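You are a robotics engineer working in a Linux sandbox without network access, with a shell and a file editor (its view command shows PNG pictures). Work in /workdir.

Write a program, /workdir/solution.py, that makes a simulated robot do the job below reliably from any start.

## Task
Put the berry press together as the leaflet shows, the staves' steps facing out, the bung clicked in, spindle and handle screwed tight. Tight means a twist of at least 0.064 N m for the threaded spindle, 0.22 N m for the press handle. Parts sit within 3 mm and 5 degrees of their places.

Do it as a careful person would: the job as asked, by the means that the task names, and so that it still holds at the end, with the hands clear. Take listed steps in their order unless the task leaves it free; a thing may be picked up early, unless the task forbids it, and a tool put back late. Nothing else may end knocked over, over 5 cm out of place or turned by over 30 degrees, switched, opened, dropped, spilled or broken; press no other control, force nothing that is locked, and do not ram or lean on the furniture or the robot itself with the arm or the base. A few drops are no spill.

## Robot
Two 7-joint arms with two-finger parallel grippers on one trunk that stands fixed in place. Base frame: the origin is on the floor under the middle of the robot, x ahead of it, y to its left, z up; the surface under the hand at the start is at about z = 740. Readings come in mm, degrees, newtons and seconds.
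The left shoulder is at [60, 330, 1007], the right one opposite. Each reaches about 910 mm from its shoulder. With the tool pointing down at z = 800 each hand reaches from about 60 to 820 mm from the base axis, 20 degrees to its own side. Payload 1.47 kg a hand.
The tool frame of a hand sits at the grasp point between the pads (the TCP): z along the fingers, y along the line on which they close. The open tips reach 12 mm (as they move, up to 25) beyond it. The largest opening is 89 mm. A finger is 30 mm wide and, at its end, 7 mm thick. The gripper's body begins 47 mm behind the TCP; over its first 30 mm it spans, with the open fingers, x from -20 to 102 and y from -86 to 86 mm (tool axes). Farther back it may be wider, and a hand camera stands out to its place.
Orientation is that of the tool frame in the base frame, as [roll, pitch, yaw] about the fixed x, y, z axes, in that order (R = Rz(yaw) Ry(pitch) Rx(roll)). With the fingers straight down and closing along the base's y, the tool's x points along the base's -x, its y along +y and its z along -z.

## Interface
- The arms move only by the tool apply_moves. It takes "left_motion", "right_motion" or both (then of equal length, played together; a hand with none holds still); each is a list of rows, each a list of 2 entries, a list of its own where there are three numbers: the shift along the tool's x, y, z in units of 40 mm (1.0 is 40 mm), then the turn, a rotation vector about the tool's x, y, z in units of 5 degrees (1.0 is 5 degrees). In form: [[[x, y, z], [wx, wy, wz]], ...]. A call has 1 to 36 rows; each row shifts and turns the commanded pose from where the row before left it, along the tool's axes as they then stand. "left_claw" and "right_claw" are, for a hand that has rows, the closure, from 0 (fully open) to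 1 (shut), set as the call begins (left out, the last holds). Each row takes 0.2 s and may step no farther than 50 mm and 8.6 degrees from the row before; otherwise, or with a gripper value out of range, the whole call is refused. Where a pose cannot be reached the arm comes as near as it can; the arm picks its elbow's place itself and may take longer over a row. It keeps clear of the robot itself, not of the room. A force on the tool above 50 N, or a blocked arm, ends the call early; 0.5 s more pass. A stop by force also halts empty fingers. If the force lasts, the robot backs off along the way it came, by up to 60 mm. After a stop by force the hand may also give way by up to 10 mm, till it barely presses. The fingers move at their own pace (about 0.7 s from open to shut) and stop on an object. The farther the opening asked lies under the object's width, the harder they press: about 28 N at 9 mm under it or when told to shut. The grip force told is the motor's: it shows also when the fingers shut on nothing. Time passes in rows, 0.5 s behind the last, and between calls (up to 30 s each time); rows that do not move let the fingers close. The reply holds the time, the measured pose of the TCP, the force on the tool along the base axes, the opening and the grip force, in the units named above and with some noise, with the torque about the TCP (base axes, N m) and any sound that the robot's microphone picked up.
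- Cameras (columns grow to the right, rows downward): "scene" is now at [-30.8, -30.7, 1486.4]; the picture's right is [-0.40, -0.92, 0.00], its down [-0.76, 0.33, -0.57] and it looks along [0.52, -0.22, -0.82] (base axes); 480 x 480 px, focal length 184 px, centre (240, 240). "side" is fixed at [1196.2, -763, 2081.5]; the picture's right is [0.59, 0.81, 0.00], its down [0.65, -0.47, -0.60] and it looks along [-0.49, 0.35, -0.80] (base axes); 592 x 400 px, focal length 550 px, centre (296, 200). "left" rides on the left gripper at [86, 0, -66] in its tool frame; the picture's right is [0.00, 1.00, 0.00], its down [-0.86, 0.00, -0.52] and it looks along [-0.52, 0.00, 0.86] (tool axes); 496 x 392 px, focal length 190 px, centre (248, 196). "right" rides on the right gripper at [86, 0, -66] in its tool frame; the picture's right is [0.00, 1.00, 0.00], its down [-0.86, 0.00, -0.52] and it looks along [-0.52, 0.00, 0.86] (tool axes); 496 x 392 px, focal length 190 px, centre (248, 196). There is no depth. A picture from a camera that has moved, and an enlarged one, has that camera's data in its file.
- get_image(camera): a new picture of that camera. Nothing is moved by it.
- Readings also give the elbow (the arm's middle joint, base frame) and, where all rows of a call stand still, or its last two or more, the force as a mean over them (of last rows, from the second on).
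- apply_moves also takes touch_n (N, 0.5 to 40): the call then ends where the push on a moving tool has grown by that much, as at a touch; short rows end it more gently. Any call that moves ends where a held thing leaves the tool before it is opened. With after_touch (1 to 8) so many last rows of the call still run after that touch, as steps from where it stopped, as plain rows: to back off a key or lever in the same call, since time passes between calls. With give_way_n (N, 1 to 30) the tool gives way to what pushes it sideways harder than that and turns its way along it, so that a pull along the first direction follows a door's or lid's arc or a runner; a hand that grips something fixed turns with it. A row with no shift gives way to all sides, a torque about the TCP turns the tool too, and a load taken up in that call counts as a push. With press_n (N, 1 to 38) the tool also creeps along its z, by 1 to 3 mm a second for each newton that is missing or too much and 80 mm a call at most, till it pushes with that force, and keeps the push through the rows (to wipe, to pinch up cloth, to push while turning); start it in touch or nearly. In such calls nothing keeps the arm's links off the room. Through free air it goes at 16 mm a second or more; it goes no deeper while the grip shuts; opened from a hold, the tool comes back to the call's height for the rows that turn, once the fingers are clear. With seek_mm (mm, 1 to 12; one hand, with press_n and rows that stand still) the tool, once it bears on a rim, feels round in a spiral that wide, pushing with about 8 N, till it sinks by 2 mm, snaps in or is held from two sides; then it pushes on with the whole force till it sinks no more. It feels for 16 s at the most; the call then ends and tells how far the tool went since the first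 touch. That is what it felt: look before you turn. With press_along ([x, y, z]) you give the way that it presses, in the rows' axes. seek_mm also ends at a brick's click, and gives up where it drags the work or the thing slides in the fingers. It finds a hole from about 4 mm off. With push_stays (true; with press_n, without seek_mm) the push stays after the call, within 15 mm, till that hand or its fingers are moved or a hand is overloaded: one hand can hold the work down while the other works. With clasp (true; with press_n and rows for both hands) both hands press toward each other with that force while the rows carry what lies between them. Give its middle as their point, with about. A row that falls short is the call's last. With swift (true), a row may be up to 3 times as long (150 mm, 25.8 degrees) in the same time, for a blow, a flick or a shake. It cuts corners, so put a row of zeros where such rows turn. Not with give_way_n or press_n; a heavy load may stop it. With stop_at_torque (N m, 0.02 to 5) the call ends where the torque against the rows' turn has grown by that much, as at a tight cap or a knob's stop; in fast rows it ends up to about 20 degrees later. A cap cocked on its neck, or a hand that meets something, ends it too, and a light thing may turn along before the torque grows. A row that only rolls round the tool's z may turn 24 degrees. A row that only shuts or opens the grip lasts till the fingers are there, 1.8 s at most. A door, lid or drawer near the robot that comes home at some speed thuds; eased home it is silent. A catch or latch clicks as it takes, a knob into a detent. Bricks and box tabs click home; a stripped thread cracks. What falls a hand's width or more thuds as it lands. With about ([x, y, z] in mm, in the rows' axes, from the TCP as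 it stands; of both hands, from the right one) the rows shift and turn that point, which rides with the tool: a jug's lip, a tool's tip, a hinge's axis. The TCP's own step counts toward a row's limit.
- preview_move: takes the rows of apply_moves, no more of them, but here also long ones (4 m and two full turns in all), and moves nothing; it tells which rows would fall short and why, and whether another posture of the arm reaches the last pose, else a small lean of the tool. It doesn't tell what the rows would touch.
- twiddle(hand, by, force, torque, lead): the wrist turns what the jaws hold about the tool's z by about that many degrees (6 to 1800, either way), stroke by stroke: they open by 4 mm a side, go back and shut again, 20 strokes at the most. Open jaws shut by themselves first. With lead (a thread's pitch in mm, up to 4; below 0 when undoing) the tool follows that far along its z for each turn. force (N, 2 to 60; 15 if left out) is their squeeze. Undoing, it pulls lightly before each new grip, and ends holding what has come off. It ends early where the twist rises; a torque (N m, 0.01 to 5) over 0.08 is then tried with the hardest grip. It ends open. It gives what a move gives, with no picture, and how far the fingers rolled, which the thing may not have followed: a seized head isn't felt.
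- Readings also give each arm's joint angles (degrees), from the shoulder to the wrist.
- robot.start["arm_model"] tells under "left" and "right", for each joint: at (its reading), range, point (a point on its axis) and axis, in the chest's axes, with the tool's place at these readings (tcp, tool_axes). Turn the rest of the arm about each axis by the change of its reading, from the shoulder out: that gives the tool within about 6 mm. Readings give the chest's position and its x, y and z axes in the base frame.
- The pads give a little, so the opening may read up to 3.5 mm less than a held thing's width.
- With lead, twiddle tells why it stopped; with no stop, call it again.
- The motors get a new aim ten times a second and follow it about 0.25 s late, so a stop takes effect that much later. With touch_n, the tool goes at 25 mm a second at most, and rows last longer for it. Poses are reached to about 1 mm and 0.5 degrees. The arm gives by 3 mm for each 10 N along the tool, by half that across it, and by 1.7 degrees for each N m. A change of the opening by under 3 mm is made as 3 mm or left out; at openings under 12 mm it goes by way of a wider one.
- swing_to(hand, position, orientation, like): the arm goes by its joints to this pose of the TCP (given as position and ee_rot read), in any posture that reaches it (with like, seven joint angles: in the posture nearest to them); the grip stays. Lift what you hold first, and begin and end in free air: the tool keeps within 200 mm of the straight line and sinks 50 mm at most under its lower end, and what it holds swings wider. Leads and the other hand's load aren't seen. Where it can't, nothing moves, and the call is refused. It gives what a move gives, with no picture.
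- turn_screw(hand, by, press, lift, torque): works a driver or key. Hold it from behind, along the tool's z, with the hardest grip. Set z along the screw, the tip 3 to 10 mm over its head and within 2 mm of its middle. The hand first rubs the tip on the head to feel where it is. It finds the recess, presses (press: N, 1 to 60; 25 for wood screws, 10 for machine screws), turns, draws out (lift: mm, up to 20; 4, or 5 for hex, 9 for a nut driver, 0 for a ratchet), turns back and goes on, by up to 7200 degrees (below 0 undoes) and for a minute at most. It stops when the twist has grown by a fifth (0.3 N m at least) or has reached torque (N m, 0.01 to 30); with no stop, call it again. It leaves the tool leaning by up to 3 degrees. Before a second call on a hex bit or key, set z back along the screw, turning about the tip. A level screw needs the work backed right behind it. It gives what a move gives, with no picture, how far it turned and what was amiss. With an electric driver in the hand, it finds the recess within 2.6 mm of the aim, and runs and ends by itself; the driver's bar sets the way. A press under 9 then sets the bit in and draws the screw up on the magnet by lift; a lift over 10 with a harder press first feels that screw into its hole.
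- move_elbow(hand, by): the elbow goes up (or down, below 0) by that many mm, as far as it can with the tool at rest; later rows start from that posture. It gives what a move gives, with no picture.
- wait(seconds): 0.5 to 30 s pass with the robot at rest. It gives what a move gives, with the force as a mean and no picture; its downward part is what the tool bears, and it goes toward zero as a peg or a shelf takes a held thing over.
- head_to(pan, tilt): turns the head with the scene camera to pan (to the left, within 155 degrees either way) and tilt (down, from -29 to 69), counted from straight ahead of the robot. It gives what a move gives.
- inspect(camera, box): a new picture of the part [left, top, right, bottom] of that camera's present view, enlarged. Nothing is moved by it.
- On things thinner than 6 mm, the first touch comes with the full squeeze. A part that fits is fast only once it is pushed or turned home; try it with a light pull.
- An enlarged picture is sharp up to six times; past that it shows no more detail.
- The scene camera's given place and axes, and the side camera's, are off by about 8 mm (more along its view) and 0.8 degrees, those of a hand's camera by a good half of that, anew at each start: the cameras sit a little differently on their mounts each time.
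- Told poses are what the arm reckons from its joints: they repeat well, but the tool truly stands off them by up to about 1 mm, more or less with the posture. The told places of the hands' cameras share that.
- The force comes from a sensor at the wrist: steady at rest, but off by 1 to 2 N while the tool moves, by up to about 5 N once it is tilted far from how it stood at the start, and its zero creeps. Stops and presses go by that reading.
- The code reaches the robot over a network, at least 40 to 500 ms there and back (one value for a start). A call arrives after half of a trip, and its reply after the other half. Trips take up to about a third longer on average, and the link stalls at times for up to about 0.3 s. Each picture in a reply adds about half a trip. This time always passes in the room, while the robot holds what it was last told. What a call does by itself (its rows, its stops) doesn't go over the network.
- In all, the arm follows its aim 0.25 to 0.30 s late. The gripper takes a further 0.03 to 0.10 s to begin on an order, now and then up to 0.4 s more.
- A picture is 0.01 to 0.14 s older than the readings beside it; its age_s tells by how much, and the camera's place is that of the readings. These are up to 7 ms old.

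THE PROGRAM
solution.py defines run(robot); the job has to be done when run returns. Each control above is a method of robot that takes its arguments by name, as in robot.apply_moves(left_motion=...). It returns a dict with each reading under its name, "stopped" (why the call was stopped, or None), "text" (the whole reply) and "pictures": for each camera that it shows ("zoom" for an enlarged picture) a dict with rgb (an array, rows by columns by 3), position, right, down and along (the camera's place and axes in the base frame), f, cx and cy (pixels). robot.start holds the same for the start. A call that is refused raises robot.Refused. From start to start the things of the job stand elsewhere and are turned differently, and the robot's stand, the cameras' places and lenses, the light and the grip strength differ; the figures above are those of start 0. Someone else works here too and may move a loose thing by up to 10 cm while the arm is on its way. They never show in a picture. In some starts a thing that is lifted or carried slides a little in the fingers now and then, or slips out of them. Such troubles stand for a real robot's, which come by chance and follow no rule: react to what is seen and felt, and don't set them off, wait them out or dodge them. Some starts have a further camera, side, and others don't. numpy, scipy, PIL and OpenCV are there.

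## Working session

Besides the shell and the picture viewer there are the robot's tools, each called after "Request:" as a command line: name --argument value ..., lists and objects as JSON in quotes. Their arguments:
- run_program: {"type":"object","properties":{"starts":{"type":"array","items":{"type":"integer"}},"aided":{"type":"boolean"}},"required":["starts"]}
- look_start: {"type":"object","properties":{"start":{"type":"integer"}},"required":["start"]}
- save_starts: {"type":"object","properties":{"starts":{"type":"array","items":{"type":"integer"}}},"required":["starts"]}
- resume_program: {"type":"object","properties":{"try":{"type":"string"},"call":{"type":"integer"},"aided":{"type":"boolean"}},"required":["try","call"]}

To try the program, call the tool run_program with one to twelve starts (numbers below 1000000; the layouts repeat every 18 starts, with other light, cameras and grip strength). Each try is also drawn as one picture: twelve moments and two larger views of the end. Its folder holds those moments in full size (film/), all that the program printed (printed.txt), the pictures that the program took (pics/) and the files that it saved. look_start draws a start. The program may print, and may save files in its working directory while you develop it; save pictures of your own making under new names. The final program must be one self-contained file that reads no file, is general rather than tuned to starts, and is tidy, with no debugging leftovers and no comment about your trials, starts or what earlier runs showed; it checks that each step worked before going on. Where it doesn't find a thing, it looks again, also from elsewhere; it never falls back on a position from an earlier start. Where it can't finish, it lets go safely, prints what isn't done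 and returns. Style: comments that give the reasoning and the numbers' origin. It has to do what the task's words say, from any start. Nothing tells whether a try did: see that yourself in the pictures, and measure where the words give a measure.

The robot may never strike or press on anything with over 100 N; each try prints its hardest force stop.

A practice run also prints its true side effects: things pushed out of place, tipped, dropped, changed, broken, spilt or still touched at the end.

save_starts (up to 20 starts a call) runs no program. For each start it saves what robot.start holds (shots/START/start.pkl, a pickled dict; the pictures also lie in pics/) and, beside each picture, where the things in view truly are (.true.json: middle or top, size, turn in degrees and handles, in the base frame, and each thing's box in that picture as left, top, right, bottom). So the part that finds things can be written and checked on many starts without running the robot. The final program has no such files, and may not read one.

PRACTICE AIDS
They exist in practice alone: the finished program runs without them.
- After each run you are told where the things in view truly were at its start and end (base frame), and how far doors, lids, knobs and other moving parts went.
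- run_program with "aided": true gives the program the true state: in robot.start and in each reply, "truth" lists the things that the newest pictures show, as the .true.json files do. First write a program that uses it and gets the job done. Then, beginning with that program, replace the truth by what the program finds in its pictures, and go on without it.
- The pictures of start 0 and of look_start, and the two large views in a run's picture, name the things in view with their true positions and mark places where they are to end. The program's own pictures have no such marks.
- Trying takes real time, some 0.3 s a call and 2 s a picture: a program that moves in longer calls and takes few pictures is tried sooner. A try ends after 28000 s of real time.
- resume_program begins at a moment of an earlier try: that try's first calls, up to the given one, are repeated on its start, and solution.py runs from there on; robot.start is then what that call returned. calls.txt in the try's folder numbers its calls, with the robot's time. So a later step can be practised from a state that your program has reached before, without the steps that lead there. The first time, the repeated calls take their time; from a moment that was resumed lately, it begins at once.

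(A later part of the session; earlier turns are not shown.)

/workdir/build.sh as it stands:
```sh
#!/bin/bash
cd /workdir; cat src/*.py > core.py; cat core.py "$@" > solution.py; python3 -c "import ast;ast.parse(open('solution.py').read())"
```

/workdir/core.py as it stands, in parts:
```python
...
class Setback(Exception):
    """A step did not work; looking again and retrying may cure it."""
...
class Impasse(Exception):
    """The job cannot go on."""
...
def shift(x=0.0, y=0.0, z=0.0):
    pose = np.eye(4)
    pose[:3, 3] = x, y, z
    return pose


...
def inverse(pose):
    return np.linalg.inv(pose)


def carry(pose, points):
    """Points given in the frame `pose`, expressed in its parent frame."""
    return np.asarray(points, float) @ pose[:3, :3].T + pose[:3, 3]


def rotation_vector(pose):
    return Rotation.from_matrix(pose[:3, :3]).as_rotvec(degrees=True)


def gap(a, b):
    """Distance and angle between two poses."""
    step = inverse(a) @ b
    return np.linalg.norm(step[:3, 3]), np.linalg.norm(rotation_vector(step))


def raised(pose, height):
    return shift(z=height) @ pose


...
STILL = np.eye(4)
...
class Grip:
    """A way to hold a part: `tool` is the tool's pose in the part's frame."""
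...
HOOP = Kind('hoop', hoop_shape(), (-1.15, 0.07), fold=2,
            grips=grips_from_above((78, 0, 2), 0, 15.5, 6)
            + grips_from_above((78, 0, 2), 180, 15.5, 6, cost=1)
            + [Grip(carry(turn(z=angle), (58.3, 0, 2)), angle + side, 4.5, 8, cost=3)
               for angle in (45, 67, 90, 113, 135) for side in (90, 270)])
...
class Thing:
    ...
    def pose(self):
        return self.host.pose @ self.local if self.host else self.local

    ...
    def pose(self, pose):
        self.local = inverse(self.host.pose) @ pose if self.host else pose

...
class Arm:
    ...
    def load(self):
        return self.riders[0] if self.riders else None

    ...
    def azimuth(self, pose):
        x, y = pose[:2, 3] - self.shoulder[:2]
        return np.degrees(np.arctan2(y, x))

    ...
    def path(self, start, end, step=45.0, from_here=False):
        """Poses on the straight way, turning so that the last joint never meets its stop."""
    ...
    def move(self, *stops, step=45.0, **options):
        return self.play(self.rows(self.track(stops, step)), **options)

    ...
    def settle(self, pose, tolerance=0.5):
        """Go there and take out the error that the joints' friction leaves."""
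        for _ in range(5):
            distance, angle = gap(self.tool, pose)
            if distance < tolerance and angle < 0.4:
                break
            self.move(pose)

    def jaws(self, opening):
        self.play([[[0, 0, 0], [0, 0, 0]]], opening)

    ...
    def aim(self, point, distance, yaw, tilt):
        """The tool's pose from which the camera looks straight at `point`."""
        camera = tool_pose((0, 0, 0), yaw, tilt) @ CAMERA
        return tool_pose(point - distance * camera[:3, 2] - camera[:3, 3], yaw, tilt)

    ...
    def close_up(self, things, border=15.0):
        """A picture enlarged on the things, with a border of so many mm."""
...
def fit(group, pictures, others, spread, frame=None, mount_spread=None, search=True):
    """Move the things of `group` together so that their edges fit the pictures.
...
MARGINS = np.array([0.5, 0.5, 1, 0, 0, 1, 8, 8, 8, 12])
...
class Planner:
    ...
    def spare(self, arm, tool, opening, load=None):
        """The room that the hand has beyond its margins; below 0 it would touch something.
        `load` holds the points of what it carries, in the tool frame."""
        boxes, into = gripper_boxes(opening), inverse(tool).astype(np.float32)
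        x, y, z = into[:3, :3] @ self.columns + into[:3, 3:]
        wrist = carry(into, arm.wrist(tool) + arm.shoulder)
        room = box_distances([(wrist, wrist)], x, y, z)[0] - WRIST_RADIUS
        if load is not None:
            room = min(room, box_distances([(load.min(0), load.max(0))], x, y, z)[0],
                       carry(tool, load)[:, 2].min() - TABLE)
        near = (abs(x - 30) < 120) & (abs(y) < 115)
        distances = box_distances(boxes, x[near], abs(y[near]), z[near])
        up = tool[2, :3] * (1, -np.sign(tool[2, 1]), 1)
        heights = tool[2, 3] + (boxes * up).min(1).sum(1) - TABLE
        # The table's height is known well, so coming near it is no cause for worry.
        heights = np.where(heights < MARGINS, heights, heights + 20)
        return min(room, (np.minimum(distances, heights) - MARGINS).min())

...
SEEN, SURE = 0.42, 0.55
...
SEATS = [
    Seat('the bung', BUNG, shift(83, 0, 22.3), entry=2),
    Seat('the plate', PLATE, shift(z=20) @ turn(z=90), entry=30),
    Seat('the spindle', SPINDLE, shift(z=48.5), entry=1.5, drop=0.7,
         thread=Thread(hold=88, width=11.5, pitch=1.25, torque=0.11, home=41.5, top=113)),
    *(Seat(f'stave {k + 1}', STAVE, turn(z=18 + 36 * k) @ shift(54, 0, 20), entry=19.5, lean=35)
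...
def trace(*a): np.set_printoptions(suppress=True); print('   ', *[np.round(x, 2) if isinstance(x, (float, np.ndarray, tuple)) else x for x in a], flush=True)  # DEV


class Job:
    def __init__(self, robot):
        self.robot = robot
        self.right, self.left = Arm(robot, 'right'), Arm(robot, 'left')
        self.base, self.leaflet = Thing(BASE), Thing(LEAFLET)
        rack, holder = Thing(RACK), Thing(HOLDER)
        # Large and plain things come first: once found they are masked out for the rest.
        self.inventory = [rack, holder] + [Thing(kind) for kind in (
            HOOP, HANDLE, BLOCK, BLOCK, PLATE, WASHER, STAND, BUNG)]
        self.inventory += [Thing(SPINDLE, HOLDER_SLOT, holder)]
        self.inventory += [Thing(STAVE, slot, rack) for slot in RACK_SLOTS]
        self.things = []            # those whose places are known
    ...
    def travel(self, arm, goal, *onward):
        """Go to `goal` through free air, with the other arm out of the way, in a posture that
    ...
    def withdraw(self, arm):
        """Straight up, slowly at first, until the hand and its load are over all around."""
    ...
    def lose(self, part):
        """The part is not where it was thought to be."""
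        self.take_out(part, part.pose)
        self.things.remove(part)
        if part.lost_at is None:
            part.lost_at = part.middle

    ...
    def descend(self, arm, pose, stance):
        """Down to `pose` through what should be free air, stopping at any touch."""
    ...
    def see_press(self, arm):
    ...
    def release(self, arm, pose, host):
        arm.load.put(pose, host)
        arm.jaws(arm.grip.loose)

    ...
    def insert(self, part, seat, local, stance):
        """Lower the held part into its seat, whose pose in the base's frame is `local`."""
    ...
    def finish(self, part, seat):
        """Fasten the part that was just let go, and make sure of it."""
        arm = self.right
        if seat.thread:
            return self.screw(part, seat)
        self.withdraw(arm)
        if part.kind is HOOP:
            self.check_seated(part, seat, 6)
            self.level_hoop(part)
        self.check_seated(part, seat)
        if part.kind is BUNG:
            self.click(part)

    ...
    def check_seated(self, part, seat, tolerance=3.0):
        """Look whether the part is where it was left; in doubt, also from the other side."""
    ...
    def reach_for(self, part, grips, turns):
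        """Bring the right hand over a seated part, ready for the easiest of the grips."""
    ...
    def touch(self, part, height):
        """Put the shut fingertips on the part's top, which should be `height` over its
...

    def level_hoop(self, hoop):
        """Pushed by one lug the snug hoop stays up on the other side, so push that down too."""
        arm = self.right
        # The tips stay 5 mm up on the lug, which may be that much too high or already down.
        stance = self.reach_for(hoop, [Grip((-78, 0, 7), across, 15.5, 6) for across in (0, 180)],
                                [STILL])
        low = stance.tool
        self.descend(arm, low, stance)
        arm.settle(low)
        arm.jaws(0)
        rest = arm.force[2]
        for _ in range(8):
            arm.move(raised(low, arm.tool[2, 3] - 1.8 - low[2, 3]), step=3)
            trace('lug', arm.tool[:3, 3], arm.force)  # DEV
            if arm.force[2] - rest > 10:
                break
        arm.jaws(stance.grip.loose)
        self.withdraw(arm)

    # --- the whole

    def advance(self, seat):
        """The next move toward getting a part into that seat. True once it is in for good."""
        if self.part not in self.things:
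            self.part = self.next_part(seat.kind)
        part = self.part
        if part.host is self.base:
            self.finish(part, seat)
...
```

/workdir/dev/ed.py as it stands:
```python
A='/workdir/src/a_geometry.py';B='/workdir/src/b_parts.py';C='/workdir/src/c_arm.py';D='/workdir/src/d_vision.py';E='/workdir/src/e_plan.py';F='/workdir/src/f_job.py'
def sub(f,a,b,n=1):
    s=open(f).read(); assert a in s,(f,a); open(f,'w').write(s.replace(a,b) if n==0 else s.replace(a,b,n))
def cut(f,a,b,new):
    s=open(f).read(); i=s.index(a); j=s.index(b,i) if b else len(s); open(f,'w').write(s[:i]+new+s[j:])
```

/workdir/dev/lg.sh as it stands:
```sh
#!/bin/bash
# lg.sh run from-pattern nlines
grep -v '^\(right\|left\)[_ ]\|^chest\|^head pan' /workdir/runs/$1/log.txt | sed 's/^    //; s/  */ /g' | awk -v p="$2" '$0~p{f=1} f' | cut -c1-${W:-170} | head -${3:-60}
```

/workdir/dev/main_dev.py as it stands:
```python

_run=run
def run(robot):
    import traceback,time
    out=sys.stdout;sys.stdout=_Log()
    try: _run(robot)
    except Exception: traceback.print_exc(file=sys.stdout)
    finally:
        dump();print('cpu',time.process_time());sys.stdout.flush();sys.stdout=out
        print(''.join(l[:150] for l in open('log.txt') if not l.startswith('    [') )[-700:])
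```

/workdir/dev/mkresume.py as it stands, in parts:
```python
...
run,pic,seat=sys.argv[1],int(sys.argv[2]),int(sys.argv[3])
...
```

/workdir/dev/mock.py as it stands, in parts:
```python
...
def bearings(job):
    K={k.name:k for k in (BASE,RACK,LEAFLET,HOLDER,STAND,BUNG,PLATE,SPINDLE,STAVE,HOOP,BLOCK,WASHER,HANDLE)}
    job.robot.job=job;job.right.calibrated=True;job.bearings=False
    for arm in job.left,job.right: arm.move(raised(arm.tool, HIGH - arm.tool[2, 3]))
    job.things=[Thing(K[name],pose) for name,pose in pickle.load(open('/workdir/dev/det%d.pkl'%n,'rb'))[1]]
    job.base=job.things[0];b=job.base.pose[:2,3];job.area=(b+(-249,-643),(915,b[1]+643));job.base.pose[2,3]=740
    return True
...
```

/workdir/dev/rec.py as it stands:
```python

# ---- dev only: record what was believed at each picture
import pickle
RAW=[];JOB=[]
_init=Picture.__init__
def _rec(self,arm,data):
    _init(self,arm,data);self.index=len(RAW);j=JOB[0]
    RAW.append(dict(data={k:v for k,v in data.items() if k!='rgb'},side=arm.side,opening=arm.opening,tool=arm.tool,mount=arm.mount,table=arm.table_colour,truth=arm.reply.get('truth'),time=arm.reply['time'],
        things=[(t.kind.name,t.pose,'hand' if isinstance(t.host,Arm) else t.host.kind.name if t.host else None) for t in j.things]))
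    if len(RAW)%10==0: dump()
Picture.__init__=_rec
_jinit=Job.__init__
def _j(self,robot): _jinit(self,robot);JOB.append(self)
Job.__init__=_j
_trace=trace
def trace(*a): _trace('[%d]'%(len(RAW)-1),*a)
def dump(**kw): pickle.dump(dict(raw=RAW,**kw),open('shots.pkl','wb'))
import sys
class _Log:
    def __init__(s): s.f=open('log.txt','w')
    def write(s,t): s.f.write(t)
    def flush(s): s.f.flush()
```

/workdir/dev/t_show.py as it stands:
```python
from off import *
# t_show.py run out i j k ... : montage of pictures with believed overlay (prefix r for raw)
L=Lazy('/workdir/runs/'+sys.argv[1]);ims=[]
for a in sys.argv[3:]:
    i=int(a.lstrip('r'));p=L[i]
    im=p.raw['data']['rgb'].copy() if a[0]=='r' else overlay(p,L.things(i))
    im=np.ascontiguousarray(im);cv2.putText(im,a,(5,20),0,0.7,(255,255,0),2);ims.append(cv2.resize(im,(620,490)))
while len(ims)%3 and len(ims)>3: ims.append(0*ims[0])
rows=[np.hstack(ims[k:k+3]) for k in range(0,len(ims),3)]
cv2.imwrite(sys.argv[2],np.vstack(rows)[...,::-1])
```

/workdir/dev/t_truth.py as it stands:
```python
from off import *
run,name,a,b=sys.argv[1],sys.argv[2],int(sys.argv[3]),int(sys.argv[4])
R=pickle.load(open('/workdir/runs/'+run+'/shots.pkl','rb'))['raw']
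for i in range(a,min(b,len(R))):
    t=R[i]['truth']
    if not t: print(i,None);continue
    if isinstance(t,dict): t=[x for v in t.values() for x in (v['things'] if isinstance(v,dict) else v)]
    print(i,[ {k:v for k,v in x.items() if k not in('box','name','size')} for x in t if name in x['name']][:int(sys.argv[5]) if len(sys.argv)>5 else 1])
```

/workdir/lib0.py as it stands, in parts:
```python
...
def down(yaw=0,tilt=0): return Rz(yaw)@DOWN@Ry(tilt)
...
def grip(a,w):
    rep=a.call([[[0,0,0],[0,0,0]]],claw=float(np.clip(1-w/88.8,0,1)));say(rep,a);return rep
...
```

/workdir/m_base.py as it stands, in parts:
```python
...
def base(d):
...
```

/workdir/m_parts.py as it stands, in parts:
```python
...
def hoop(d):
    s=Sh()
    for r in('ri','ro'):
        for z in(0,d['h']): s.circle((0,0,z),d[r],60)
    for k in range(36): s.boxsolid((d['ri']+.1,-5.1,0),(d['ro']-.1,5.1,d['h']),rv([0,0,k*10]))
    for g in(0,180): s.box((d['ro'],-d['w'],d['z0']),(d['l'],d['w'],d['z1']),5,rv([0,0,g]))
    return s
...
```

```bash
cd /workdir && cat > /tmp/e4.py <<'EOF'
import sys; sys.path.insert(0,'/workdir/dev')
from ed import *
cut(F,"    def level_hoop(self, hoop):","    # --- the whole",'''    def see_from_above(self, part, spread):
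        """The pose of a seated part as seen from straight over the press, where the errors in
        depth do no harm. The base is located in the same view, so that other errors cancel."""
        arm, point = self.right, carry(self.base.pose, (0, 0, part.local[2, 3]))
        poses = [arm.aim(point, 260, yaw + arm.azimuth(self.base.pose), 31)
                 for yaw in (180, 150, 210, 120, 240)]
        self.travel(arm, min(poses, key=arm.strain))
        self.see_press(arm)
        place = part.pose
        score = fit([part], [arm.close_up([part], 15)], self.things, spread)
        seen, part.pose = part.pose, place
        trace('above', part.kind.name, score, seen[:3, 3] - place[:3, 3], rotation_vector(seen @ inverse(place)))  # DEV
        if score < SEEN:
            self.lose(part)
            raise Setback(f'the {part.kind.name} is not in its seat')
        return seen

    def level_hoop(self, hoop):
        """Pushed by one lug the snug hoop stays up on the other side, and it springs aside when
        let go. So it is taken by either lug in turn, centred and pushed down."""
        arm = self.right
        for count, lug in enumerate([(-80, 0, 4), (80, 0, 4)] * 3):
            seen = self.see_from_above(hoop, (5, 5, 8, 8, 8, 5))
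            offset = carry(seen, lug) - carry(hoop.pose, lug)
            aside = np.linalg.norm((seen - hoop.pose)[:2, 3])
            if count >= 2 and aside < 1.2 + 0.2 * count and gap(seen, hoop.pose)[1] < 3:
                return
            stance = self.reach_for(hoop, [Grip(lug, across, 15.5, 6) for across in (0, 180)],
                                    [STILL])
            self.descend(arm, shift(*offset) @ stance.tool, stance)
            arm.settle(shift(*offset) @ stance.tool)
            arm.jaws(0)
            rest = arm.force[2]
            for _ in range(16):
                arm.move(raised(stance.tool, arm.tool[2, 3] - 1.8 - stance.tool[2, 3]), step=3)
                trace('lug', arm.tool[:3, 3] - stance.tool[:3, 3], arm.force, [(t['centre'], t['handles']) for t in truths(self, 'hoop')])  # DEV
                if arm.force[2] - rest > 10:
                    break
            arm.jaws(stance.grip.loose)
            self.withdraw(arm)
            trace('hoop', [(t['centre'], t['handles']) for t in truths(self, 'hoop')])  # DEV
        raise Setback('the hoop does not stay centred')

''')
sub(F,"""        if part.kind is HOOP:
            self.check_seated(part, seat, 6)
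            self.level_hoop(part)
""","""        if part.kind is HOOP:
            return self.level_hoop(part)
""")
sub(F,"\n\n\nclass Job:","""
def truths(job, name): return [x for x in job.right.reply.get('truth') or [] if name in x['name']]  # DEV


class Job:""")
sub(E,"""        heights = np.where(heights < MARGINS, heights, heights + 20)
""","""        # Fingertips may seem to dip into it by 3 mm, as they get there by touch.
        heights[0] += 3
        heights = np.where(heights < MARGINS, heights, heights + 20)
""")
EOF
python3 /tmp/e4.py; cat > dev/x_hoop2.py <<'EOF'
def script(job):
    arm=job.right;part=arm.load;seat=SEATS[0]
    job.see_press(arm)
    local=min((seat.pose@s for s in HOOP.symmetries),key=lambda l:gap(job.base.pose@l,part.pose)[1])
    def tool(h): return shift(z=h)@job.base.pose@local@inverse(part.local)
    arm.move(tool(31),step=8);arm.settle(tool(29),0.3)
    for h in np.arange(26,-3,-2):
        arm.move(tool(h),step=2)
        if arm.force[2]>14: break
    job.release(arm,job.base.pose@local,job.base)
    print(truths(job,'hoop'))
    job.finish(part,seat)
    print([(t['centre'],t['tilt']) for t in truths(job,'stave')])
    SEATS.clear();raise Impasse('x')
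EOF
sed -i '/^def truths/,/return \[x for/d' dev/mkresume.py; python3 dev/mkresume.py 026_start222 153 13 dev/x_hoop2.py; python3 -c "
import pickle;r=pickle.load(open('/workdir/runs/026_start222/shots.pkl','rb'))['raw'][150]['truth'];print(type(r),str(r)[:300])"
```

```text
resume try 026_start222 call 937
<class 'list'> [{'name': 'oak stave', 'centre': [605.0, -96.0, 812.0], 'size': [15.0, 24.0, 105.0], 'yaw': 90.0, 'tilt': 0, 'foot_top_z': [760.0, 865.0]}, {'name': 'oak stave', 'centre': [656.0, -133.0, 812.0], 'size': [15.0, 24.0, 105.0], 'yaw': 18.0, 'tilt': 0, 'foot_top_z': [760.0, 865.0]}, {'name': 'oak stave'
```

Request:
resume_program --try "026_start222" --call 937 --aided true

```text
start 222: the program ran to its end; ended at 1924 s after 78 calls; force stops 0; side effects: none; picture: runs/028_start222/film.png
truly, at the start (base frame, mm): oak stave middle [597.0, 285.0, 798.0], turned -170.0 degrees; oak stave middle [607.0, 232.0, 798.0], turned -170.0 degrees; oak stave middle [616.0, 179.0, 798.0], turned -170.0 degrees; oak stave middle [625.0, 126.0, 798.0], turned -170.0 degrees; oak stave middle [634.0, 72.0, 798.0], turned -170.0 degrees; oak stave middle [647.0, 294.0, 798.0], turned -170.0 degrees; oak stave middle [656.0, 241.0, 798.0], turned -170.0 degrees; oak stave middle [665.0, 187.0, 798.0], turned -170.0 degrees; oak stave middle [674.0, 134.0, 798.0], turned -170.0 degrees; oak stave middle [683.0, 81.0, 798.0], turned -170.0 degrees; steel hoop middle [722.0, -418.0, 748.0], turned 98.0 degrees; pressing plate middle [519.0, -337.0, 757.0], turned -169.0 degrees; spacer block middle [440.0, -250.0, 757.0], turned -176.0 degrees; spacer block middle [489.0, 224.0, 757.0], turned -19.0 degrees; iron pressure washer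 middle [430.0, -460.0, 745.0], turned -164.0 degrees; threaded spindle middle [650.0, -573.0, 801.0], turned -79.0 degrees
truly, at the end (base frame, mm): oak stave middle [605.0, -96.0, 812.0], turned 90.0 degrees; oak stave middle [656.0, -133.0, 812.0], turned 18.0 degrees; oak stave middle [636.0, -194.0, 812.0], turned -54.0 degrees; oak stave middle [574.0, -194.0, 812.0], turned -126.0 degrees; oak stave middle [554.0, -167.0, 812.0], turned -162.0 degrees; oak stave middle [554.0, -133.0, 812.0], turned 162.0 degrees; oak stave middle [573.0, -107.0, 812.0], turned 126.0 degrees; oak stave middle [636.0, -107.0, 812.0], turned 54.0 degrees; oak stave middle [656.0, -167.0, 812.0], turned -18.0 degrees; oak stave middle [605.0, -203.0, 813.0], turned -90.0 degrees; steel hoop middle [605.0, -149.0, 849.0], turned -90.0 degrees; pressing plate middle [605.0, -150.0, 777.0], turned -90.0 degrees; spacer block middle [440.0, -250.0, 757.0], turned -176.0 degrees; spacer block middle [489.0, 224.0, 757.0], turned -19.0 degrees; iron pressure washer middle [430.0, -460.0, 745.0], turned -164.0 degrees; threaded spindle middle [605.0, -150.0, 838.0], turned 30.0 degrees
[{'name': 'steel hoop', 'centre': [603.0, -147.0, 854.0], 'size': [176.0, 121.0, 17.0], 'yaw': -90.0, 'tilt': 5, 'foot_top_z': [837.0, 871.0], 'handle[([605.0, -96.0, 812.0], 0), ([656.0, -133.0, 812.0], 0), ([636.0, -194.0, 812.0], 0), ([574.0, -194.0, 812.0], 0), ([554.0, -167.0, 812.0], 0), ([554Giving up: x. Not done: the hoop, the lower block, the upper block, the washer, the handle.
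cpu 1.401926576
```

```bash
cd /workdir && cut -c1-230 runs/028_start222/log.txt
```

```text
    [0] press 0.83 [ 604.21 -149.57  740.  ] 0.18
[{'name': 'steel hoop', 'centre': [603.0, -147.0, 854.0], 'size': [176.0, 121.0, 17.0], 'yaw': -90.0, 'tilt': 5, 'foot_top_z': [837.0, 871.0], 'handles': [[603.0, -224.0, 849.0], [603.0, -70.0, 860.0]]}]
    [1] press 0.81 [ 604.   -150.02  740.  ] -0.18
    [2] above hoop 0.85 [-1.41  3.92  4.64] [ 4.96 -1.52  0.06]
    [2] lug [-0.56  0.92 10.18] [-0.8  1.1  0.7] [([604.0, -149.0, 853.0], [[604.0, -226.0, 849.0], [604.0, -72.0, 858.0]])]
    [2] lug [-0.36  0.42  9.88] [-1.7  1.6  3.4] [([605.0, -150.0, 853.0], [[605.0, -227.0, 849.0], [604.0, -73.0, 858.0]])]
    [2] lug [0.34 0.52 9.18] [-0.8  2.9  3.9] [([605.0, -149.0, 852.0], [[606.0, -226.0, 849.0], [605.0, -72.0, 857.0]])]
    [2] lug [0.84 0.02 8.08] [-0.7  2.4  4.9] [([605.0, -150.0, 852.0], [[605.0, -227.0, 848.0], [605.0, -73.0, 856.0]])]
    [2] lug [0.24 0.22 6.28] [0.6 3.1 5.4] [([605.0, -150.0, 851.0], [[605.0, -227.0, 849.0], [605.0, -73.0, 854.0]])]
    [2] lug [ 0.14 -0.38  4.38] [0.  2.3 5.6] [([605.0, -150.0, 850.0], [[605.0, -227.0, 849.0], [604.0, -73.0, 852.0]])]
    [2] lug [-0.16  0.12  2.08] [0.6 2.  4.1] [([604.0, -150.0, 849.0], [[605.0, -227.0, 849.0], [604.0, -73.0, 850.0]])]
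    [2] lug [0.04 0.22 1.48] [0.7 2.5 5.2] [([605.0, -150.0, 849.0], [[605.0, -227.0, 849.0], [604.0, -73.0, 850.0]])]
    [2] lug [0.44 0.12 0.58] [0.5 1.7 6.6] [([605.0, -150.0, 849.0], [[605.0, -227.0, 849.0], [605.0, -73.0, 849.0]])]
    [2] lug [0.34 0.32 0.48] [ 0.1  0.3 10. ] [([605.0, -150.0, 849.0], [[605.0, -227.0, 849.0], [605.0, -73.0, 849.0]])]
    [2] lug [0.44 0.32 0.48] [ 0.4  0.9 12.6] [([605.0, -150.0, 849.0], [[605.0, -227.0, 849.0], [605.0, -73.0, 849.0]])]
    [2] hoop [([605.0, -150.0, 849.0], [[605.0, -227.0, 849.0], [605.0, -73.0, 849.0]])]
    [3] press 0.81 [ 604.15 -150.18  740.  ] -0.23
    [4] above hoop 0.81 [ 0.16  0.5  -0.6 ] [-0.23 -1.03  0.29]
    [4] lug [ 0.68  0.48 -1.22] [-0.3  1.1  2.4] [([605.0, -150.0, 849.0], [[604.0, -227.0, 849.0], [606.0, -73.0, 849.0]])]
    [4] lug [ 0.38  0.08 -1.32] [-0.4  1.1  5.8] [([605.0, -150.0, 849.0], [[605.0, -227.0, 849.0], [606.0, -73.0, 850.0]])]
    [4] lug [ 0.38 -0.12 -1.52] [0.6 1.2 8.4] [([605.0, -150.0, 849.0], [[605.0, -227.0, 849.0], [605.0, -73.0, 850.0]])]
    [4] lug [ 0.68  0.08 -1.52] [ 0.2  1.4 10.3] [([605.0, -150.0, 849.0], [[605.0, -227.0, 849.0], [605.0, -73.0, 849.0]])]
    [4] lug [ 0.38 -0.12 -1.62] [ 0.5  0.7 12.8] [([605.0, -150.0, 849.0], [[605.0, -227.0, 849.0], [606.0, -73.0, 850.0]])]
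    [4] hoop [([605.0, -149.0, 849.0], [[605.0, -226.0, 849.0], [606.0, -72.0, 849.0]])]
    [5] press 0.81 [ 604.32 -150.01  740.  ] -0.08
    [6] above hoop 0.82 [ 0.59  0.83 -0.62] [-0.21  0.08 -0.32]
[([605.0, -96.0, 812.0], 0), ([656.0, -133.0, 812.0], 0), ([636.0, -194.0, 812.0], 0), ([574.0, -194.0, 812.0], 0), ([554.0, -167.0, 812.0], 0), ([554.0, -133.0, 812.0], 0), ([573.0, -107.0, 812.0], 0), ([636.0, -107.0, 812.0], 0)
Giving up: x. Not done: the hoop, the lower block, the upper block, the washer, the handle.
cpu 1.401926576
```

```bash
cd /workdir && grep -n "Setback" runs/026_start226/log.txt | cut -c1-120 | head -30; n=$(grep -n "Setback" runs/026_start226/log.txt | head -1 | cut -d: -f1); sed -n "$((n-12)),\$p" runs/026_start226/log.txt | grep -v '^\(right\|left\)[_ ]\|^chest\|^head pan' | sed 's/^    //; s/  */ /g' | cut -c1-170 | head -70; cd dev; python3 - <<'EOF'
import pickle
for run,name in(('026_start226','plate'),('026_start227','block')):
    R=pickle.load(open('/workdir/runs/%s/shots.pkl'%run,'rb'))['raw'];last=None
    for i,r in enumerate(R):
        t=[(x['centre'],x['yaw'],x['tilt']) for x in r['truth'] or [] if name in x['name']]
        if t and t!=last: print(run,i,t);last=t
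EOF
```

```text
28:Setback in fitting the bung: the right arm fell short of its aim.
80:Setback in fitting the plate: the plate has slipped out of the fingers.
240:Setback in fitting stave 6: the stave has slipped out of the fingers.
247:Setback in fitting stave 6: there is no way to get the stave to its seat.
304:Setback in fitting stave 10: there is no way to get the stave to its seat.
311:Setback in fitting stave 10: there is no way to get the stave to its seat.
318:Setback in fitting stave 10: there is no way to get the stave to its seat.
325:Setback in fitting stave 10: there is no way to get the stave to its seat.
332:Setback in fitting stave 10: there is no way to get the stave to its seat.
340:Setback in fitting stave 10: there is no way to get the stave to its seat.
347:Setback in fitting stave 10: there is no way to get the stave to its seat.
[17] find handle [0.0, 0.66] [ 318.17 -129.76 753. ] [0. 0. 1.] [1. 0.01 0. ]
[17] find block [0.0, 0.72] [422.96 -29.35 756.9 ] [0. 0. 1.] [-0.31 0.95 0. ]
[17] find block [0.0, 0.6] [284.22 -48.65 756.9 ] [0. 0. 1.] [0.92 0.39 0. ]
[17] find plate [0.0, 0.71] [ 343.91 -552.7 757. ] [0. 0. 1.] [-0.92 0.39 0. ]
[17] find washer [0.0, 0.76] [ 617.18 -692.06 745.6 ] [0. 0. 1.] [1. 0.06 0. ]
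[17] find bung stand [0.0, 0.72] [ 305. -183.04 745.35] [0. 0. 1.] [ 1. -0.1 0. ]
[17] lookalike bung [0.62, 0.55]
[17] find bung [0.0, 0.61] [334.09 97.99 748.55] [-0.94 0.34 0. ] [-0. 0. -1.]
[17] ===== the bung 54.4
[17] pick bung [334.09 97.99 748.55] right grip 5 cost 2.4 10.57 [350.57 90.57 783.52] yaw [-18.96 -51.63 -0. ] 99.63
[17] no preview right [-38.4, -9.5, 86.1, 105.7, -13.7, 56.7, 54.8]
[17] short 84.77 0.41 [-140.2, -115.7, -56.3, 114.2, 156.6, 164.2, 69.2] ["right hand out of reach, approached as far as the arm can: row 20 (row 20: the arm would meet t
Setback in fitting the bung: the right arm fell short of its aim.
[17] pick bung [334.09 97.99 748.55] left grip 6 cost 2.1 23.08 [336. 76. 766.82] yaw [0. 0. 0.] 200.08
[17] short 543.31 75.54 [-141.8, -105.5, -46.4, 120.6, 148.4, 176.2, 37.7] ["right hand out of reach, approached as far as the arm can: row 6 (row 6: the arm would meet t
[19] view 0.82 [ 453.67 -296.04 746.33]
[20] view 0.66 [ 458.35 -297.16 737.35]
[21] view 0.84 [ 456.14 -295.21 746.31]
[22] view 0.86 [ 460.05 -297.29 745.41]
[23] view 0.81 [ 451.02 -297.32 746.12]
[23] mount 0.83 [ 455.28 -300.1 740. ] [ 1.51 -3.23 6.66] [-0.03 0.28 0.03]
[23] mount 0.83 [ 455.28 -300.1 740. ] [ 1.46 -3.23 6.67] [-0.03 0.29 0.03]
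[24] sight 0.74 [-0.21 -1.41 0. ] 1.76
[24] lookalike bung [0.74, 0.58]
[24] gripped 16.1 [ 0.1 0.3 -0.1] [0.33 0.1 ]
[25] taken 0.64 [-0.97 -0.5 0.01] [ 0.09 2.08 -1.35]
[25] deliver [337.57 75.5 766.78] 23.07 [-0.07 2.08 0. ] 221.17
[26] held 0.63 [ 0. 0.31 -0.56] [ 0. -0.09 0.08] [0.63, 0.47, 0.18, 0.59, 0.56]
[26] set down 1.28 [0.2 0.5 0.4]
[26] pick bung [336. 76. 748.55] right grip 5 cost 2.29 10.6 [306.3 93.84 783.52] yaw [ -0. -55. -0.] 121.67
[27] sight 0.73 [-0.75 -0.52 0. ] 0.44
[27] lookalike bung [0.73, 0.54]
[27] gripped 16.1 [-0.1 0.8 0.9] [0.33 0.32]
[28] taken 0.63 [ 0.93 0.17 -0. ] [-0.78 -3.45 -0.36]
[28] deliver [365.52 92.38 784.57] 10.56 [-26.91 16.47 0. ] 185.28
[29] held 0.63 [ 0.62 0.62 -1.11] [ 0.15 3.55 -0.03] [0.6, 0.61, 0.28, 0.63, 0.59]
[29] set down 1.37 [0. 0.1 1.2]
[29] pick bung [356. 76. 758.] right grip 0 cost 0.03 0.5 direct yaw [0. 0. 0.] 186.09
[30] sight 0.65 [-0.17 0.8 0. ] 0.0
[30] gripped 16.1 [0.1 0.3 0.3] [1.09 0.5 ]
[31] taken 0.65 [ 0.65 0.02 -0. ] [-0.21 -2.97 0.29]
[31] deliver seat 0.37 [ 0.21 -2.97 0. ] 174.62
[32] held 0.63 [ 0. -0.53 -0.31] [ 1.52 0.36 -0.75] [0.63, 0.55, 0.29, 0.6, 0.32]
[33] press 0.85 [ 456.47 -300.36 740. ] -0.18
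[34] press 0.83 [ 456.13 -300.62 740. ] -0.19
[34] insert [0. 0.] 2.09 [0.3 0.1 0.4] [0.3 0.47]
[34] pushed 0.69 [2.2 2.8 1.9]
[35] seated bung 0.66 2.25 1.4 [ 1.05 0.82 -0. ]
[35] top -0.3 [0.4 0.1 0.7]
[35] click 10 [ 374. -299.7 822.5] [-1. -0.1 7.8] []
[35] click 18 [ 374.7 -299.5 822.4] [-4.4 -1.2 18.9] []
[35] click 25 [ 374.3 -299.8 821.3] [-6.8 -1.5 22.5] ['snap']
[35] ===== the plate 282.5
[35] pick plate [ 343.91 -552.7 757. ] right grip 0 cost 0.08 0.43 direct yaw [0. 0. 0.] 195.11
[36] sight 0.86 [ 1.04 -0.71 0. ] 0.47
[36] gripped 30.7 [0.3 0.1 0.3] [0.23 0.26]
[37] taken 0.73 [-0.67 -0.32 -0. ] [ 0.16 -0.02 0.18]
[37] deliver seat 0.43 [ 0.02 -0.16 0. ] 265.66
[37] lost 0.0 [ 398. -429.3 919.3] 52.9, 1268.0]
heard: thud
stopped in row 9 (right hand): the held thing left the tool; the commanded pose is now the measured one
Setback in fitting the plate: the plate has slipped out of the fingers.
[49] find plate [0.0, 0.7] [ 383.9 -458.97 757. ] [0. 0. 1.] [0.96 0.27 0. ]
[49] pick plate [ 383.9 -458.97 757. ] right grip 0 cost 0.19 0.43 direct yaw [-0. 0. 0.] 217.49
[50] sight 0.87 [1.04 0.19 0. ] 0.08
[50] gripped 31.2 [0.4 0.4 0.4] [0.41 0.39]
[51] taken 0.75 [-1.31 0.27 0.01] [ 0.37 0.14 -0.1 ]
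[51] deliver seat 0.43 [-0.14 -0.37 -0. ] 265.27
[52] held 0.82 [-0. 0.63 2.01] [-0.09 0.75 0.11] [0.82, 0.81, 0.36, 0.78, 0.74]
[53] press 0.85 [ 455.6 -299.78 740. ] -0.16
026_start226 0 [([344.0, -553.0, 757.0], 157.0, 0)]
026_start226 37 [([344.0, -553.0, 757.0], 156.0, 0)]
026_start226 38 [([383.0, -459.0, 757.0], -164.0, 0)]
026_start226 51 [([384.0, -459.0, 757.0], -164.0, 0)]
026_start226 52 [([456.0, -301.0, 889.0], -90.0, 1)]
026_start226 53 [([455.0, -301.0, 891.0], -90.0, 0)]
026_start226 54 [([454.0, -301.0, 819.0], -90.0, 0)]
026_start226 55 [([455.0, -301.0, 777.0], -91.0, 0)]
026_start226 61 [([456.0, -299.0, 777.0], -107.0, 0)]
026_start227 0 [([321.0, 72.0, 757.0], 71.0, 0), ([493.0, 288.0, 757.0], 115.0, 0)]
026_start227 125 [([454.0, -201.0, 926.0], 0.0, 0), ([493.0, 288.0, 757.0], 115.0, 0)]
026_start227 126 [([454.0, -199.0, 928.0], 0.0, 0), ([493.0, 288.0, 757.0], 115.0, 0)]
026_start227 127 [([456.0, -199.0, 811.0], -1.0, 0), ([493.0, 288.0, 757.0], 115.0, 0)]
026_start227 129 [([456.0, -199.0, 811.0], -1.0, 0), ([492.0, 288.0, 757.0], 115.0, 0)]
026_start227 130 [([456.0, -199.0, 811.0], -1.0, 0), ([357.0, 107.0, 892.0], 60.0, 1)]
026_start227 131 [([456.0, -199.0, 811.0], -1.0, 0), ([357.0, 107.0, 757.0], 60.0, 0)]
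026_start227 132 [([456.0, -199.0, 811.0], -1.0, 0), ([357.0, 108.0, 757.0], 60.0, 0)]
026_start227 133 [([456.0, -199.0, 811.0], -1.0, 0), ([454.0, -199.0, 929.0], 89.0, 1)]
026_start227 134 [([456.0, -199.0, 811.0], -1.0, 0), ([455.0, -201.0, 927.0], 90.0, 0)]
026_start227 135 [([456.0, -199.0, 811.0], -1.0, 0), ([455.0, -201.0, 845.0], 90.0, 0)]
```

```bash
cd /workdir && f() { sed -n "$2,$3p" runs/$1/log.txt | grep -v '^\(right\|left\)[_ ]\|^chest\|^head pan' | sed 's/^    //; s/  */ /g' | cut -c1-${W:-190}; }; W=190 dev/lg.sh 026_start226 "===== the spindle" 26; echo ...; f 026_start226 228 250; echo ...;  f 026_start226 296 312; echo; dev/lg.sh 026_start227 "===== the washer" 40 | cut -c1-150; grep -h "short" runs/026_start226/log.txt | cut -c1-420
```

```text
[55] ===== the spindle 363.5
[55] pick spindle [ 350.96 -717.64 799.8 ] right grip 0 cost 0.02 0.35 direct yaw [0. 0. 0.] 184.91
[56] sight 0.83 [0.68 0.38 0. ] 0.0
[56] gripped 11.7 [0.4 0.1 0.4] [0.18 0.22]
[57] taken 0.7 [-0.56 -0.39 -0. ] [-0.36 0.65 0.31]
[57] deliver seat 0.35 [-0.53 0.52 0. ] 250.7
[58] held 0.77 [-0.01 1.15 0.33] [0.13 1.73 0.76] [0.77, 0.73, 0.72, 0.69, 0.66]
[59] press 0.86 [ 455.85 -299.8 740. ] -0.19
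[60] press 0.85 [ 455.77 -299.55 740. ] -0.18
[60] insert [0. 0.] 2.11 [0.4 0.5 0. ] [0.07 0.14]
[60] rolled [ 454.1 -300.4 904. ] [0.2 0. 3. ] None
[60] pulled 0.0 [0.9 0.2 0.7] -0.4
[60] pulled 0.5 [ 0.7 0.2 -0.5] -0.4
[60] pulled 2.8 [ 1. 0.4 -0.6] -0.4
[60] insert [1.4 0. ] 1.91 [0.6 0.3 0.7] [1.57 0.74]
[60] rolled [ 455.9 -300.7 904. ] [-0.4 0.8 4.4] None
[60] pulled 0.4 [ 0.9 0.1 -0.3] -0.4
[60] pulled 1.6 [ 1. 0.1 -0.1] -0.4
[60] pulled 2.6 [ 1. 0.3 -0.3] -0.4
[60] insert [0.7 1.2] 1.61 [0.9 0.1 0.9] [0.57 1.54]
[60] rolled [ 454.5 -299.3 903.8] [-1.2 0.2 6.2] None
[60] pulled 0.2 [0.5 0.3 0.9] -0.4
[60] pulled 0.7 [ 0.9 0.1 -0.6] -0.4
[60] pulled 1.6 [ 0.8 0.3 -0.5] -0.4
[60] pulled 3.4 [ 0.9 0.2 -0.4] -0.4
[60] insert [-0.7 1.2] 1.51 [1. 0.3 0.4] [0.17 1.24]
...
[90] pick stave [578.83 -62.92 798.3 ] right grip 0 cost 0.37 1.93 direct yaw [-0. -0. -0.] 253.11
[91] sight 0.79 [-0.95 0.35 0. ] 0.62
[91] lookalike stave [0.79, 0.51]
[91] gripped 9.1 [0.2 0.5 1.4] [0.8 0.64]
[92] taken 0.65 [0.53 0.67 0.01] [ 0.33 0.14 -0.91]
[92] deliver seat 1.91 [0.04 0.36 0. ] 100.94
[92] lost 0.0 [ 510. -266.5 1024.3] .0, -320.7, 1302.9]
heard: thud
stopped in row 22 (right hand): the held thing left the tool; the commanded pose is now the measured one
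Setback in fitting stave 6: the stave has slipped out of the fingers.
[104] lookalike stave [0.27, 0.17]
[109] lookalike stave [0.39, 0.37]
[109] fallen 0.38 [ 446.78 -226.27 803.51] [ 0.69 0.1 -0.72] -9.74
[109] fallen 0.36 [ 529.16 -286.12 799.86] [-0.16 0.71 -0.68] -14.82
[109] fallen 0.35 [ 530.06 -286.94 794.69] [-0.18 0.77 -0.61] -14.64
[109] find stave [0.23, 0.38, 0.17, 0.12, 0.16, 0.38, 0.36, 0.35] [ 562.32 -140.61 747.4 ] [-0.98 -0.22 0. ] [0. 0. 1.]
Setback in fitting stave 6: there is no way to get the stave to its seat.
[121] lookalike stave [0.52, 0.49]
[126] lookalike stave [0.41, 0.41]
[126] fallen 0.35 [ 529.96 -287.74 800.3 ] [-0.15 0.71 -0.69] -13.01
...
[146] taken 0.74 [ 0.69 1.06 -0. ] [0.43 1.31 0.01]
[146] deliver seat 1.95 [-1.12 0.81 0. ] 204.9
[147] held 0.8 [ 0.01 -0.86 1.87] [-0.26 -1.3 -0.18] [0.8, 0.78, 0.56, 0.76, 0.72]
[148] press 0.82 [ 456.11 -299.92 740. ] -0.1
[149] press 0.77 [ 456.15 -300.38 740. ] -0.02
[149] insert [0. 0.] 0.82 [1. 0.6 0.5] [ 0.44 -0.07]
[150] seated stave 0.78 0.38 0.57 [ 0.75 -0.83 -1.69]
[150] ===== stave 10 1451.2
Setback in fitting stave 10: there is no way to get the stave to its seat.
[162] lookalike stave [0.48, 0.45]
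[167] lookalike stave [0.45, 0.39]
[167] fallen 0.31 [ 488.48 -225.07 810.23] [ 0.57 0.01 -0.82] -6.53
[167] fallen 0.29 [ 530.84 -295.8 802.59] [-0.06 0.7 -0.71] -55.88
[167] fallen 0.28 [ 496.6 -233.1 783.34] [ 0.85 -0.52 -0.06] 1.68
[167] find stave [0.46, 0.42, -0.16, -0.16, -0.16, 0.31, 0.29, 0.28] [ 516.93 -112.54 747.4 ] [ 0.17 -0.99 0. ] [-0. 0. 1.]
Setback in fitting stave 10: there is no way to get the stave to its seat.
[179] lookalike stave [0.33, 0.22]

[135] ===== the washer 1374.2
[135] pick washer [ 278.79 -383.98 745.6 ] right grip 0 cost 4.29 0.36 direct yaw [0. 0. 0.] 185.76
[136] sight 0.79 [0.97 1.71 0. ] 0.0
[136] gripped 40.7 [-0.2 -0.2 0. ] [0.43 0.1 ]
[137] taken 0.82 [-0.04 0.8 -0. ] [-0.09 0.33 -0.74]
[137] deliver seat 0.4 [-0.33 0.1 0. ] 251.16
[138] held 0.81 [ 0.01 -0.84 -0.99] [0.31 0.94 0.63] [0.81, 0.26, 0.35, 0.77, 0.72]
[139] press 0.81 [ 455.22 -200.3 740. ] 0.2
[139] insert [0. 0.] 1.49 [-0.8 -0.6 0.7] [ 0.09 -0.89]
[139] pushed 1.49 [-0.8 -1.9 4.5]
[140] seated washer 0.79 1.85 1.02 [0.16 1.7 0.01]
[140] ===== the handle 1414.0
[140] pick handle [ 284.24 -225.73 753. ] right grip 0 cost 2.7 0.36 direct yaw [-0. 0. 0.] 237.17
[141] sight 0.85 [1. 0.78 0. ] 0.18
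[141] gripped 27.9 [-0.4 -0.2 0.6] [0.83 0.47]
[142] taken 0.78 [-1.41 0.02 -0.02] [ 0.62 0.89 -0.31]
[142] deliver seat 0.36 [-0.89 -0.62 -0. ] 251.5
[143] held 0.75 [ 0. 0.15 -0.19] [-0.89 -0.16 -0.15] [0.75, 0.44, 0.42, 0.71, 0.71]
[144] press 0.8 [ 455.16 -199.89 740. ] 0.18
[144] insert [0. 0.] 1.66 [-0.3 -0.1 0.4] [0.33 0.66]
[144] rolled [ 454.9 -200.1 921.6] [-0.2 3.1 2. ] None
[144] pulled 0.1 [0.6 3.4 0.4] -1.4
[144] pulled 0.1 [ 1.5 3.8 -2. ] -1.4
[144] pulled 0.1 [ 2.5 4. -4.2] -1.4
[144] pulled 0.1 [ 3.5 4.2 -6.3] -1.4
[144] top 0.2 [-0.1 -0.2 0.9]
[144] ready 17.7 [ 455.3 -200.2 938.2] [0.84 0.22]
[144] twiddle [ 455.2 -199.9 931.7] ['fingers rolled: 720.0', 'strokes: 6']
[144] top -1.5 [-0.3 -0.5 0.9]
[144] ready 9.7 [ 455.1 -199.7 931.3] [0.39 0.2 ]
[144] twiddle [ 455.3 -199.8 924. ] ['fingers rolled: 720.0', 'strokes: 6']
[144] top -0.7 [-0.1 -0.1 1.1]
[144] ready 1.7 [ 455.8 -198.9 922.1] [1.47 0.14]
[144] twiddle [ 455.8 -200. 920.2] ['fingers rolled: 216.0', 'strokes: 4', 'stopped: the twist at the wrist rose to the torque asked for']
[144] top -0.1 [ 0.1 -0.1 1.4]
The press is together.
cpu 108.854947342
    [17] short 84.77 0.41 [-140.2, -115.7, -56.3, 114.2, 156.6, 164.2, 69.2] ["right hand out of reach, approached as far as the arm can: row 20 (row 20: the arm would meet the robot's body; short by 12.0 mm and 0.0 degrees)"]
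Setback in fitting the bung: the right arm fell short of its aim.
    [17] short 543.31 75.54 [-141.8, -105.5, -46.4, 120.6, 148.4, 176.2, 37.7] ["right hand out of reach, approached as far as the arm can: row 6 (row 6: the arm would meet the robot's body; short by 34.0 mm and 5.0 degrees)"]
```

```bash
cd /workdir && W=190 dev/lg.sh 026_start226 "===== the spindle" 70 | sed -n 26,52p; grep -h "insert\|rolled" -c runs/026_*/log.txt | tr '\n' ' '; for n in 216 217 218 219 220 221 222 224 225 226 227; do echo -n "$n: "; awk '/===== the spindle/{f=1} /===== stave 1 /{f=0} f&&/\] rolled/{c++} END{printf "spindle starts %d ", c}' runs/026_start$n/log.txt; awk '/===== the handle/{f=1} f&&/\] rolled/{c++} END{print "handle starts", c}' runs/026_start$n/log.txt; done; cd dev; python3 t_truth.py 026_start226 spindle 57 62 | cut -c1-200;  python3 t_truth.py 026_start226 stave 93 94 12 | tr '}' '\n' | cut -c1-150; python3 t_show.py 026_start226 /tmp/m.png r60 r61 r98 r105 r106 r107
```

```text
[60] insert [-0.7 1.2] 1.51 [1. 0.3 0.4] [0.17 1.24]
[60] rolled [ 455.6 -299.6 903.5] [-0.9 0.4 3.9] None
[60] pulled 0.0 [0.9 0.3 1.1] -0.4
[60] pulled 1.5 [ 0.8 0.3 -0.5] -0.4
[60] pulled 3.0 [ 1. 0.3 -0.7] -0.4
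[60] insert [-1.4 0. ] 1.51 [0.9 0.2 0.9] [-0.63 0.14]
[60] rolled [ 452.6 -300.2 903.6] [-0.6 0.6 4.1] None
[60] pulled 0.0 [-0.2 0.2 3.2] -0.4
[60] pulled 1.1 [ 0.8 0. -0.6] -0.4
[60] pulled 2.4 [ 0.6 0.2 -0.6] -0.4
[60] pulled 3.7 [ 0.5 0.3 -0.6] -0.4
[60] insert [-0.7 -1.2] 5.21 [0.9 0.3 0.2] [-0.13 -1.16]
[60] rolled [ 453.8 -301.9 903.4] [-0.7 0.3 3.6] None
[60] pulled 0.0 [1. 0.2 0.7] -0.4
[60] pulled 0.8 [ 0.8 0.2 -0.5] -0.4
[60] pulled 2.0 [ 0.6 0.3 -0.5] -0.4
[60] pulled 3.2 [ 0.8 0.4 -0.7] -0.4
[60] insert [ 0.7 -1.2] 6.31 [0.7 0. 0.4] [ 0.97 -1.76]
[60] rolled [ 454.8 -302.1 905.4] [-1.2 0.3 5.2] None
[60] pulled 0.0 [0.5 0.5 0. ] -0.4
[60] pulled 0.5 [ 0.8 0.3 -1. ] -0.4
[60] pulled 1.4 [ 0.7 0.3 -0.9] -0.4
[60] pulled 3.1 [ 0.6 0. -0.9] -0.4
[60] insert [2.8 0. ] 4.31 [0.9 0.3 0.8] [ 3.17 -0.06]
[60] rolled [ 453.6 -302.7 904.1] [-8.3 -3.5 4. ] None
[60] pulled 0.0 [-7.5 -3.5 1.7] -0.4
[60] pulled 0.0 [-5.6 -3. -0.8] -0.4
48 34 34 42 34 29 40 0 46 36 39 46 216: spindle starts 1 handle starts 1
217: spindle starts 1 handle starts 1
218: spindle starts 1 handle starts 1
219: spindle starts 1 handle starts 1
220: spindle starts 1 handle starts 1
221: spindle starts 1 handle starts 1
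222: spindle starts 1 handle starts 1
224: spindle starts 1 handle starts 1
225: spindle starts 1 handle starts 
226: spindle starts 8 handle starts 
227: spindle starts 1 handle starts 1
57 [{'centre': [352.0, -717.0, 801.0], 'yaw': -104.0, 'tilt': 0, 'foot_top_z': [744.0, 857.0]}]
58 [{'centre': [455.0, -300.0, 930.0], 'yaw': 20.0, 'tilt': 0, 'foot_top_z': [873.0, 987.0]}]
59 [{'centre': [455.0, -301.0, 931.0], 'yaw': 21.0, 'tilt': 2, 'foot_top_z': [874.0, 988.0]}]
60 [{'centre': [454.0, -302.0, 858.0], 'yaw': 21.0, 'tilt': 3, 'foot_top_z': [801.0, 915.0]}]
61 [{'centre': [455.0, -300.0, 838.0], 'yaw': -27.0, 'tilt': 0, 'foot_top_z': [781.0, 894.0]}]
93 [{'centre': [499.0, 87.0, 798.0], 'yaw': -170.0, 'tilt': 0, 'foot_top_z': [746.0, 851.0]
, {'centre': [506.0, -316.0, 812.0], 'yaw': -18.0, 'tilt': 0, 'foot_top_z': [760.0, 865.0]
, {'centre': [455.0, -354.0, 812.0], 'yaw': -90.0, 'tilt': 0, 'foot_top_z': [760.0, 865.0]
, {'centre': [424.0, -343.0, 812.0], 'yaw': -126.0, 'tilt': 0, 'foot_top_z': [760.0, 865.0]
, {'centre': [404.0, -317.0, 812.0], 'yaw': -162.0, 'tilt': 0, 'foot_top_z': [760.0, 865.0]
, {'centre': [548.0, 96.0, 798.0], 'yaw': -170.0, 'tilt': 0, 'foot_top_z': [746.0, 851.0]
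, {'centre': [558.0, 43.0, 798.0], 'yaw': -170.0, 'tilt': 0, 'foot_top_z': [746.0, 851.0]
, {'centre': [567.0, -10.0, 798.0], 'yaw': -170.0, 'tilt': 0, 'foot_top_z': [746.0, 851.0]
, {'centre': [663.0, -227.0, 785.0], 'yaw': -1.0, 'tilt': 149, 'foot_top_z': [735.0, 835.0]
, {'centre': [486.0, -343.0, 812.0], 'yaw': -54.0, 'tilt': 0, 'foot_top_z': [760.0, 865.0]
]
```

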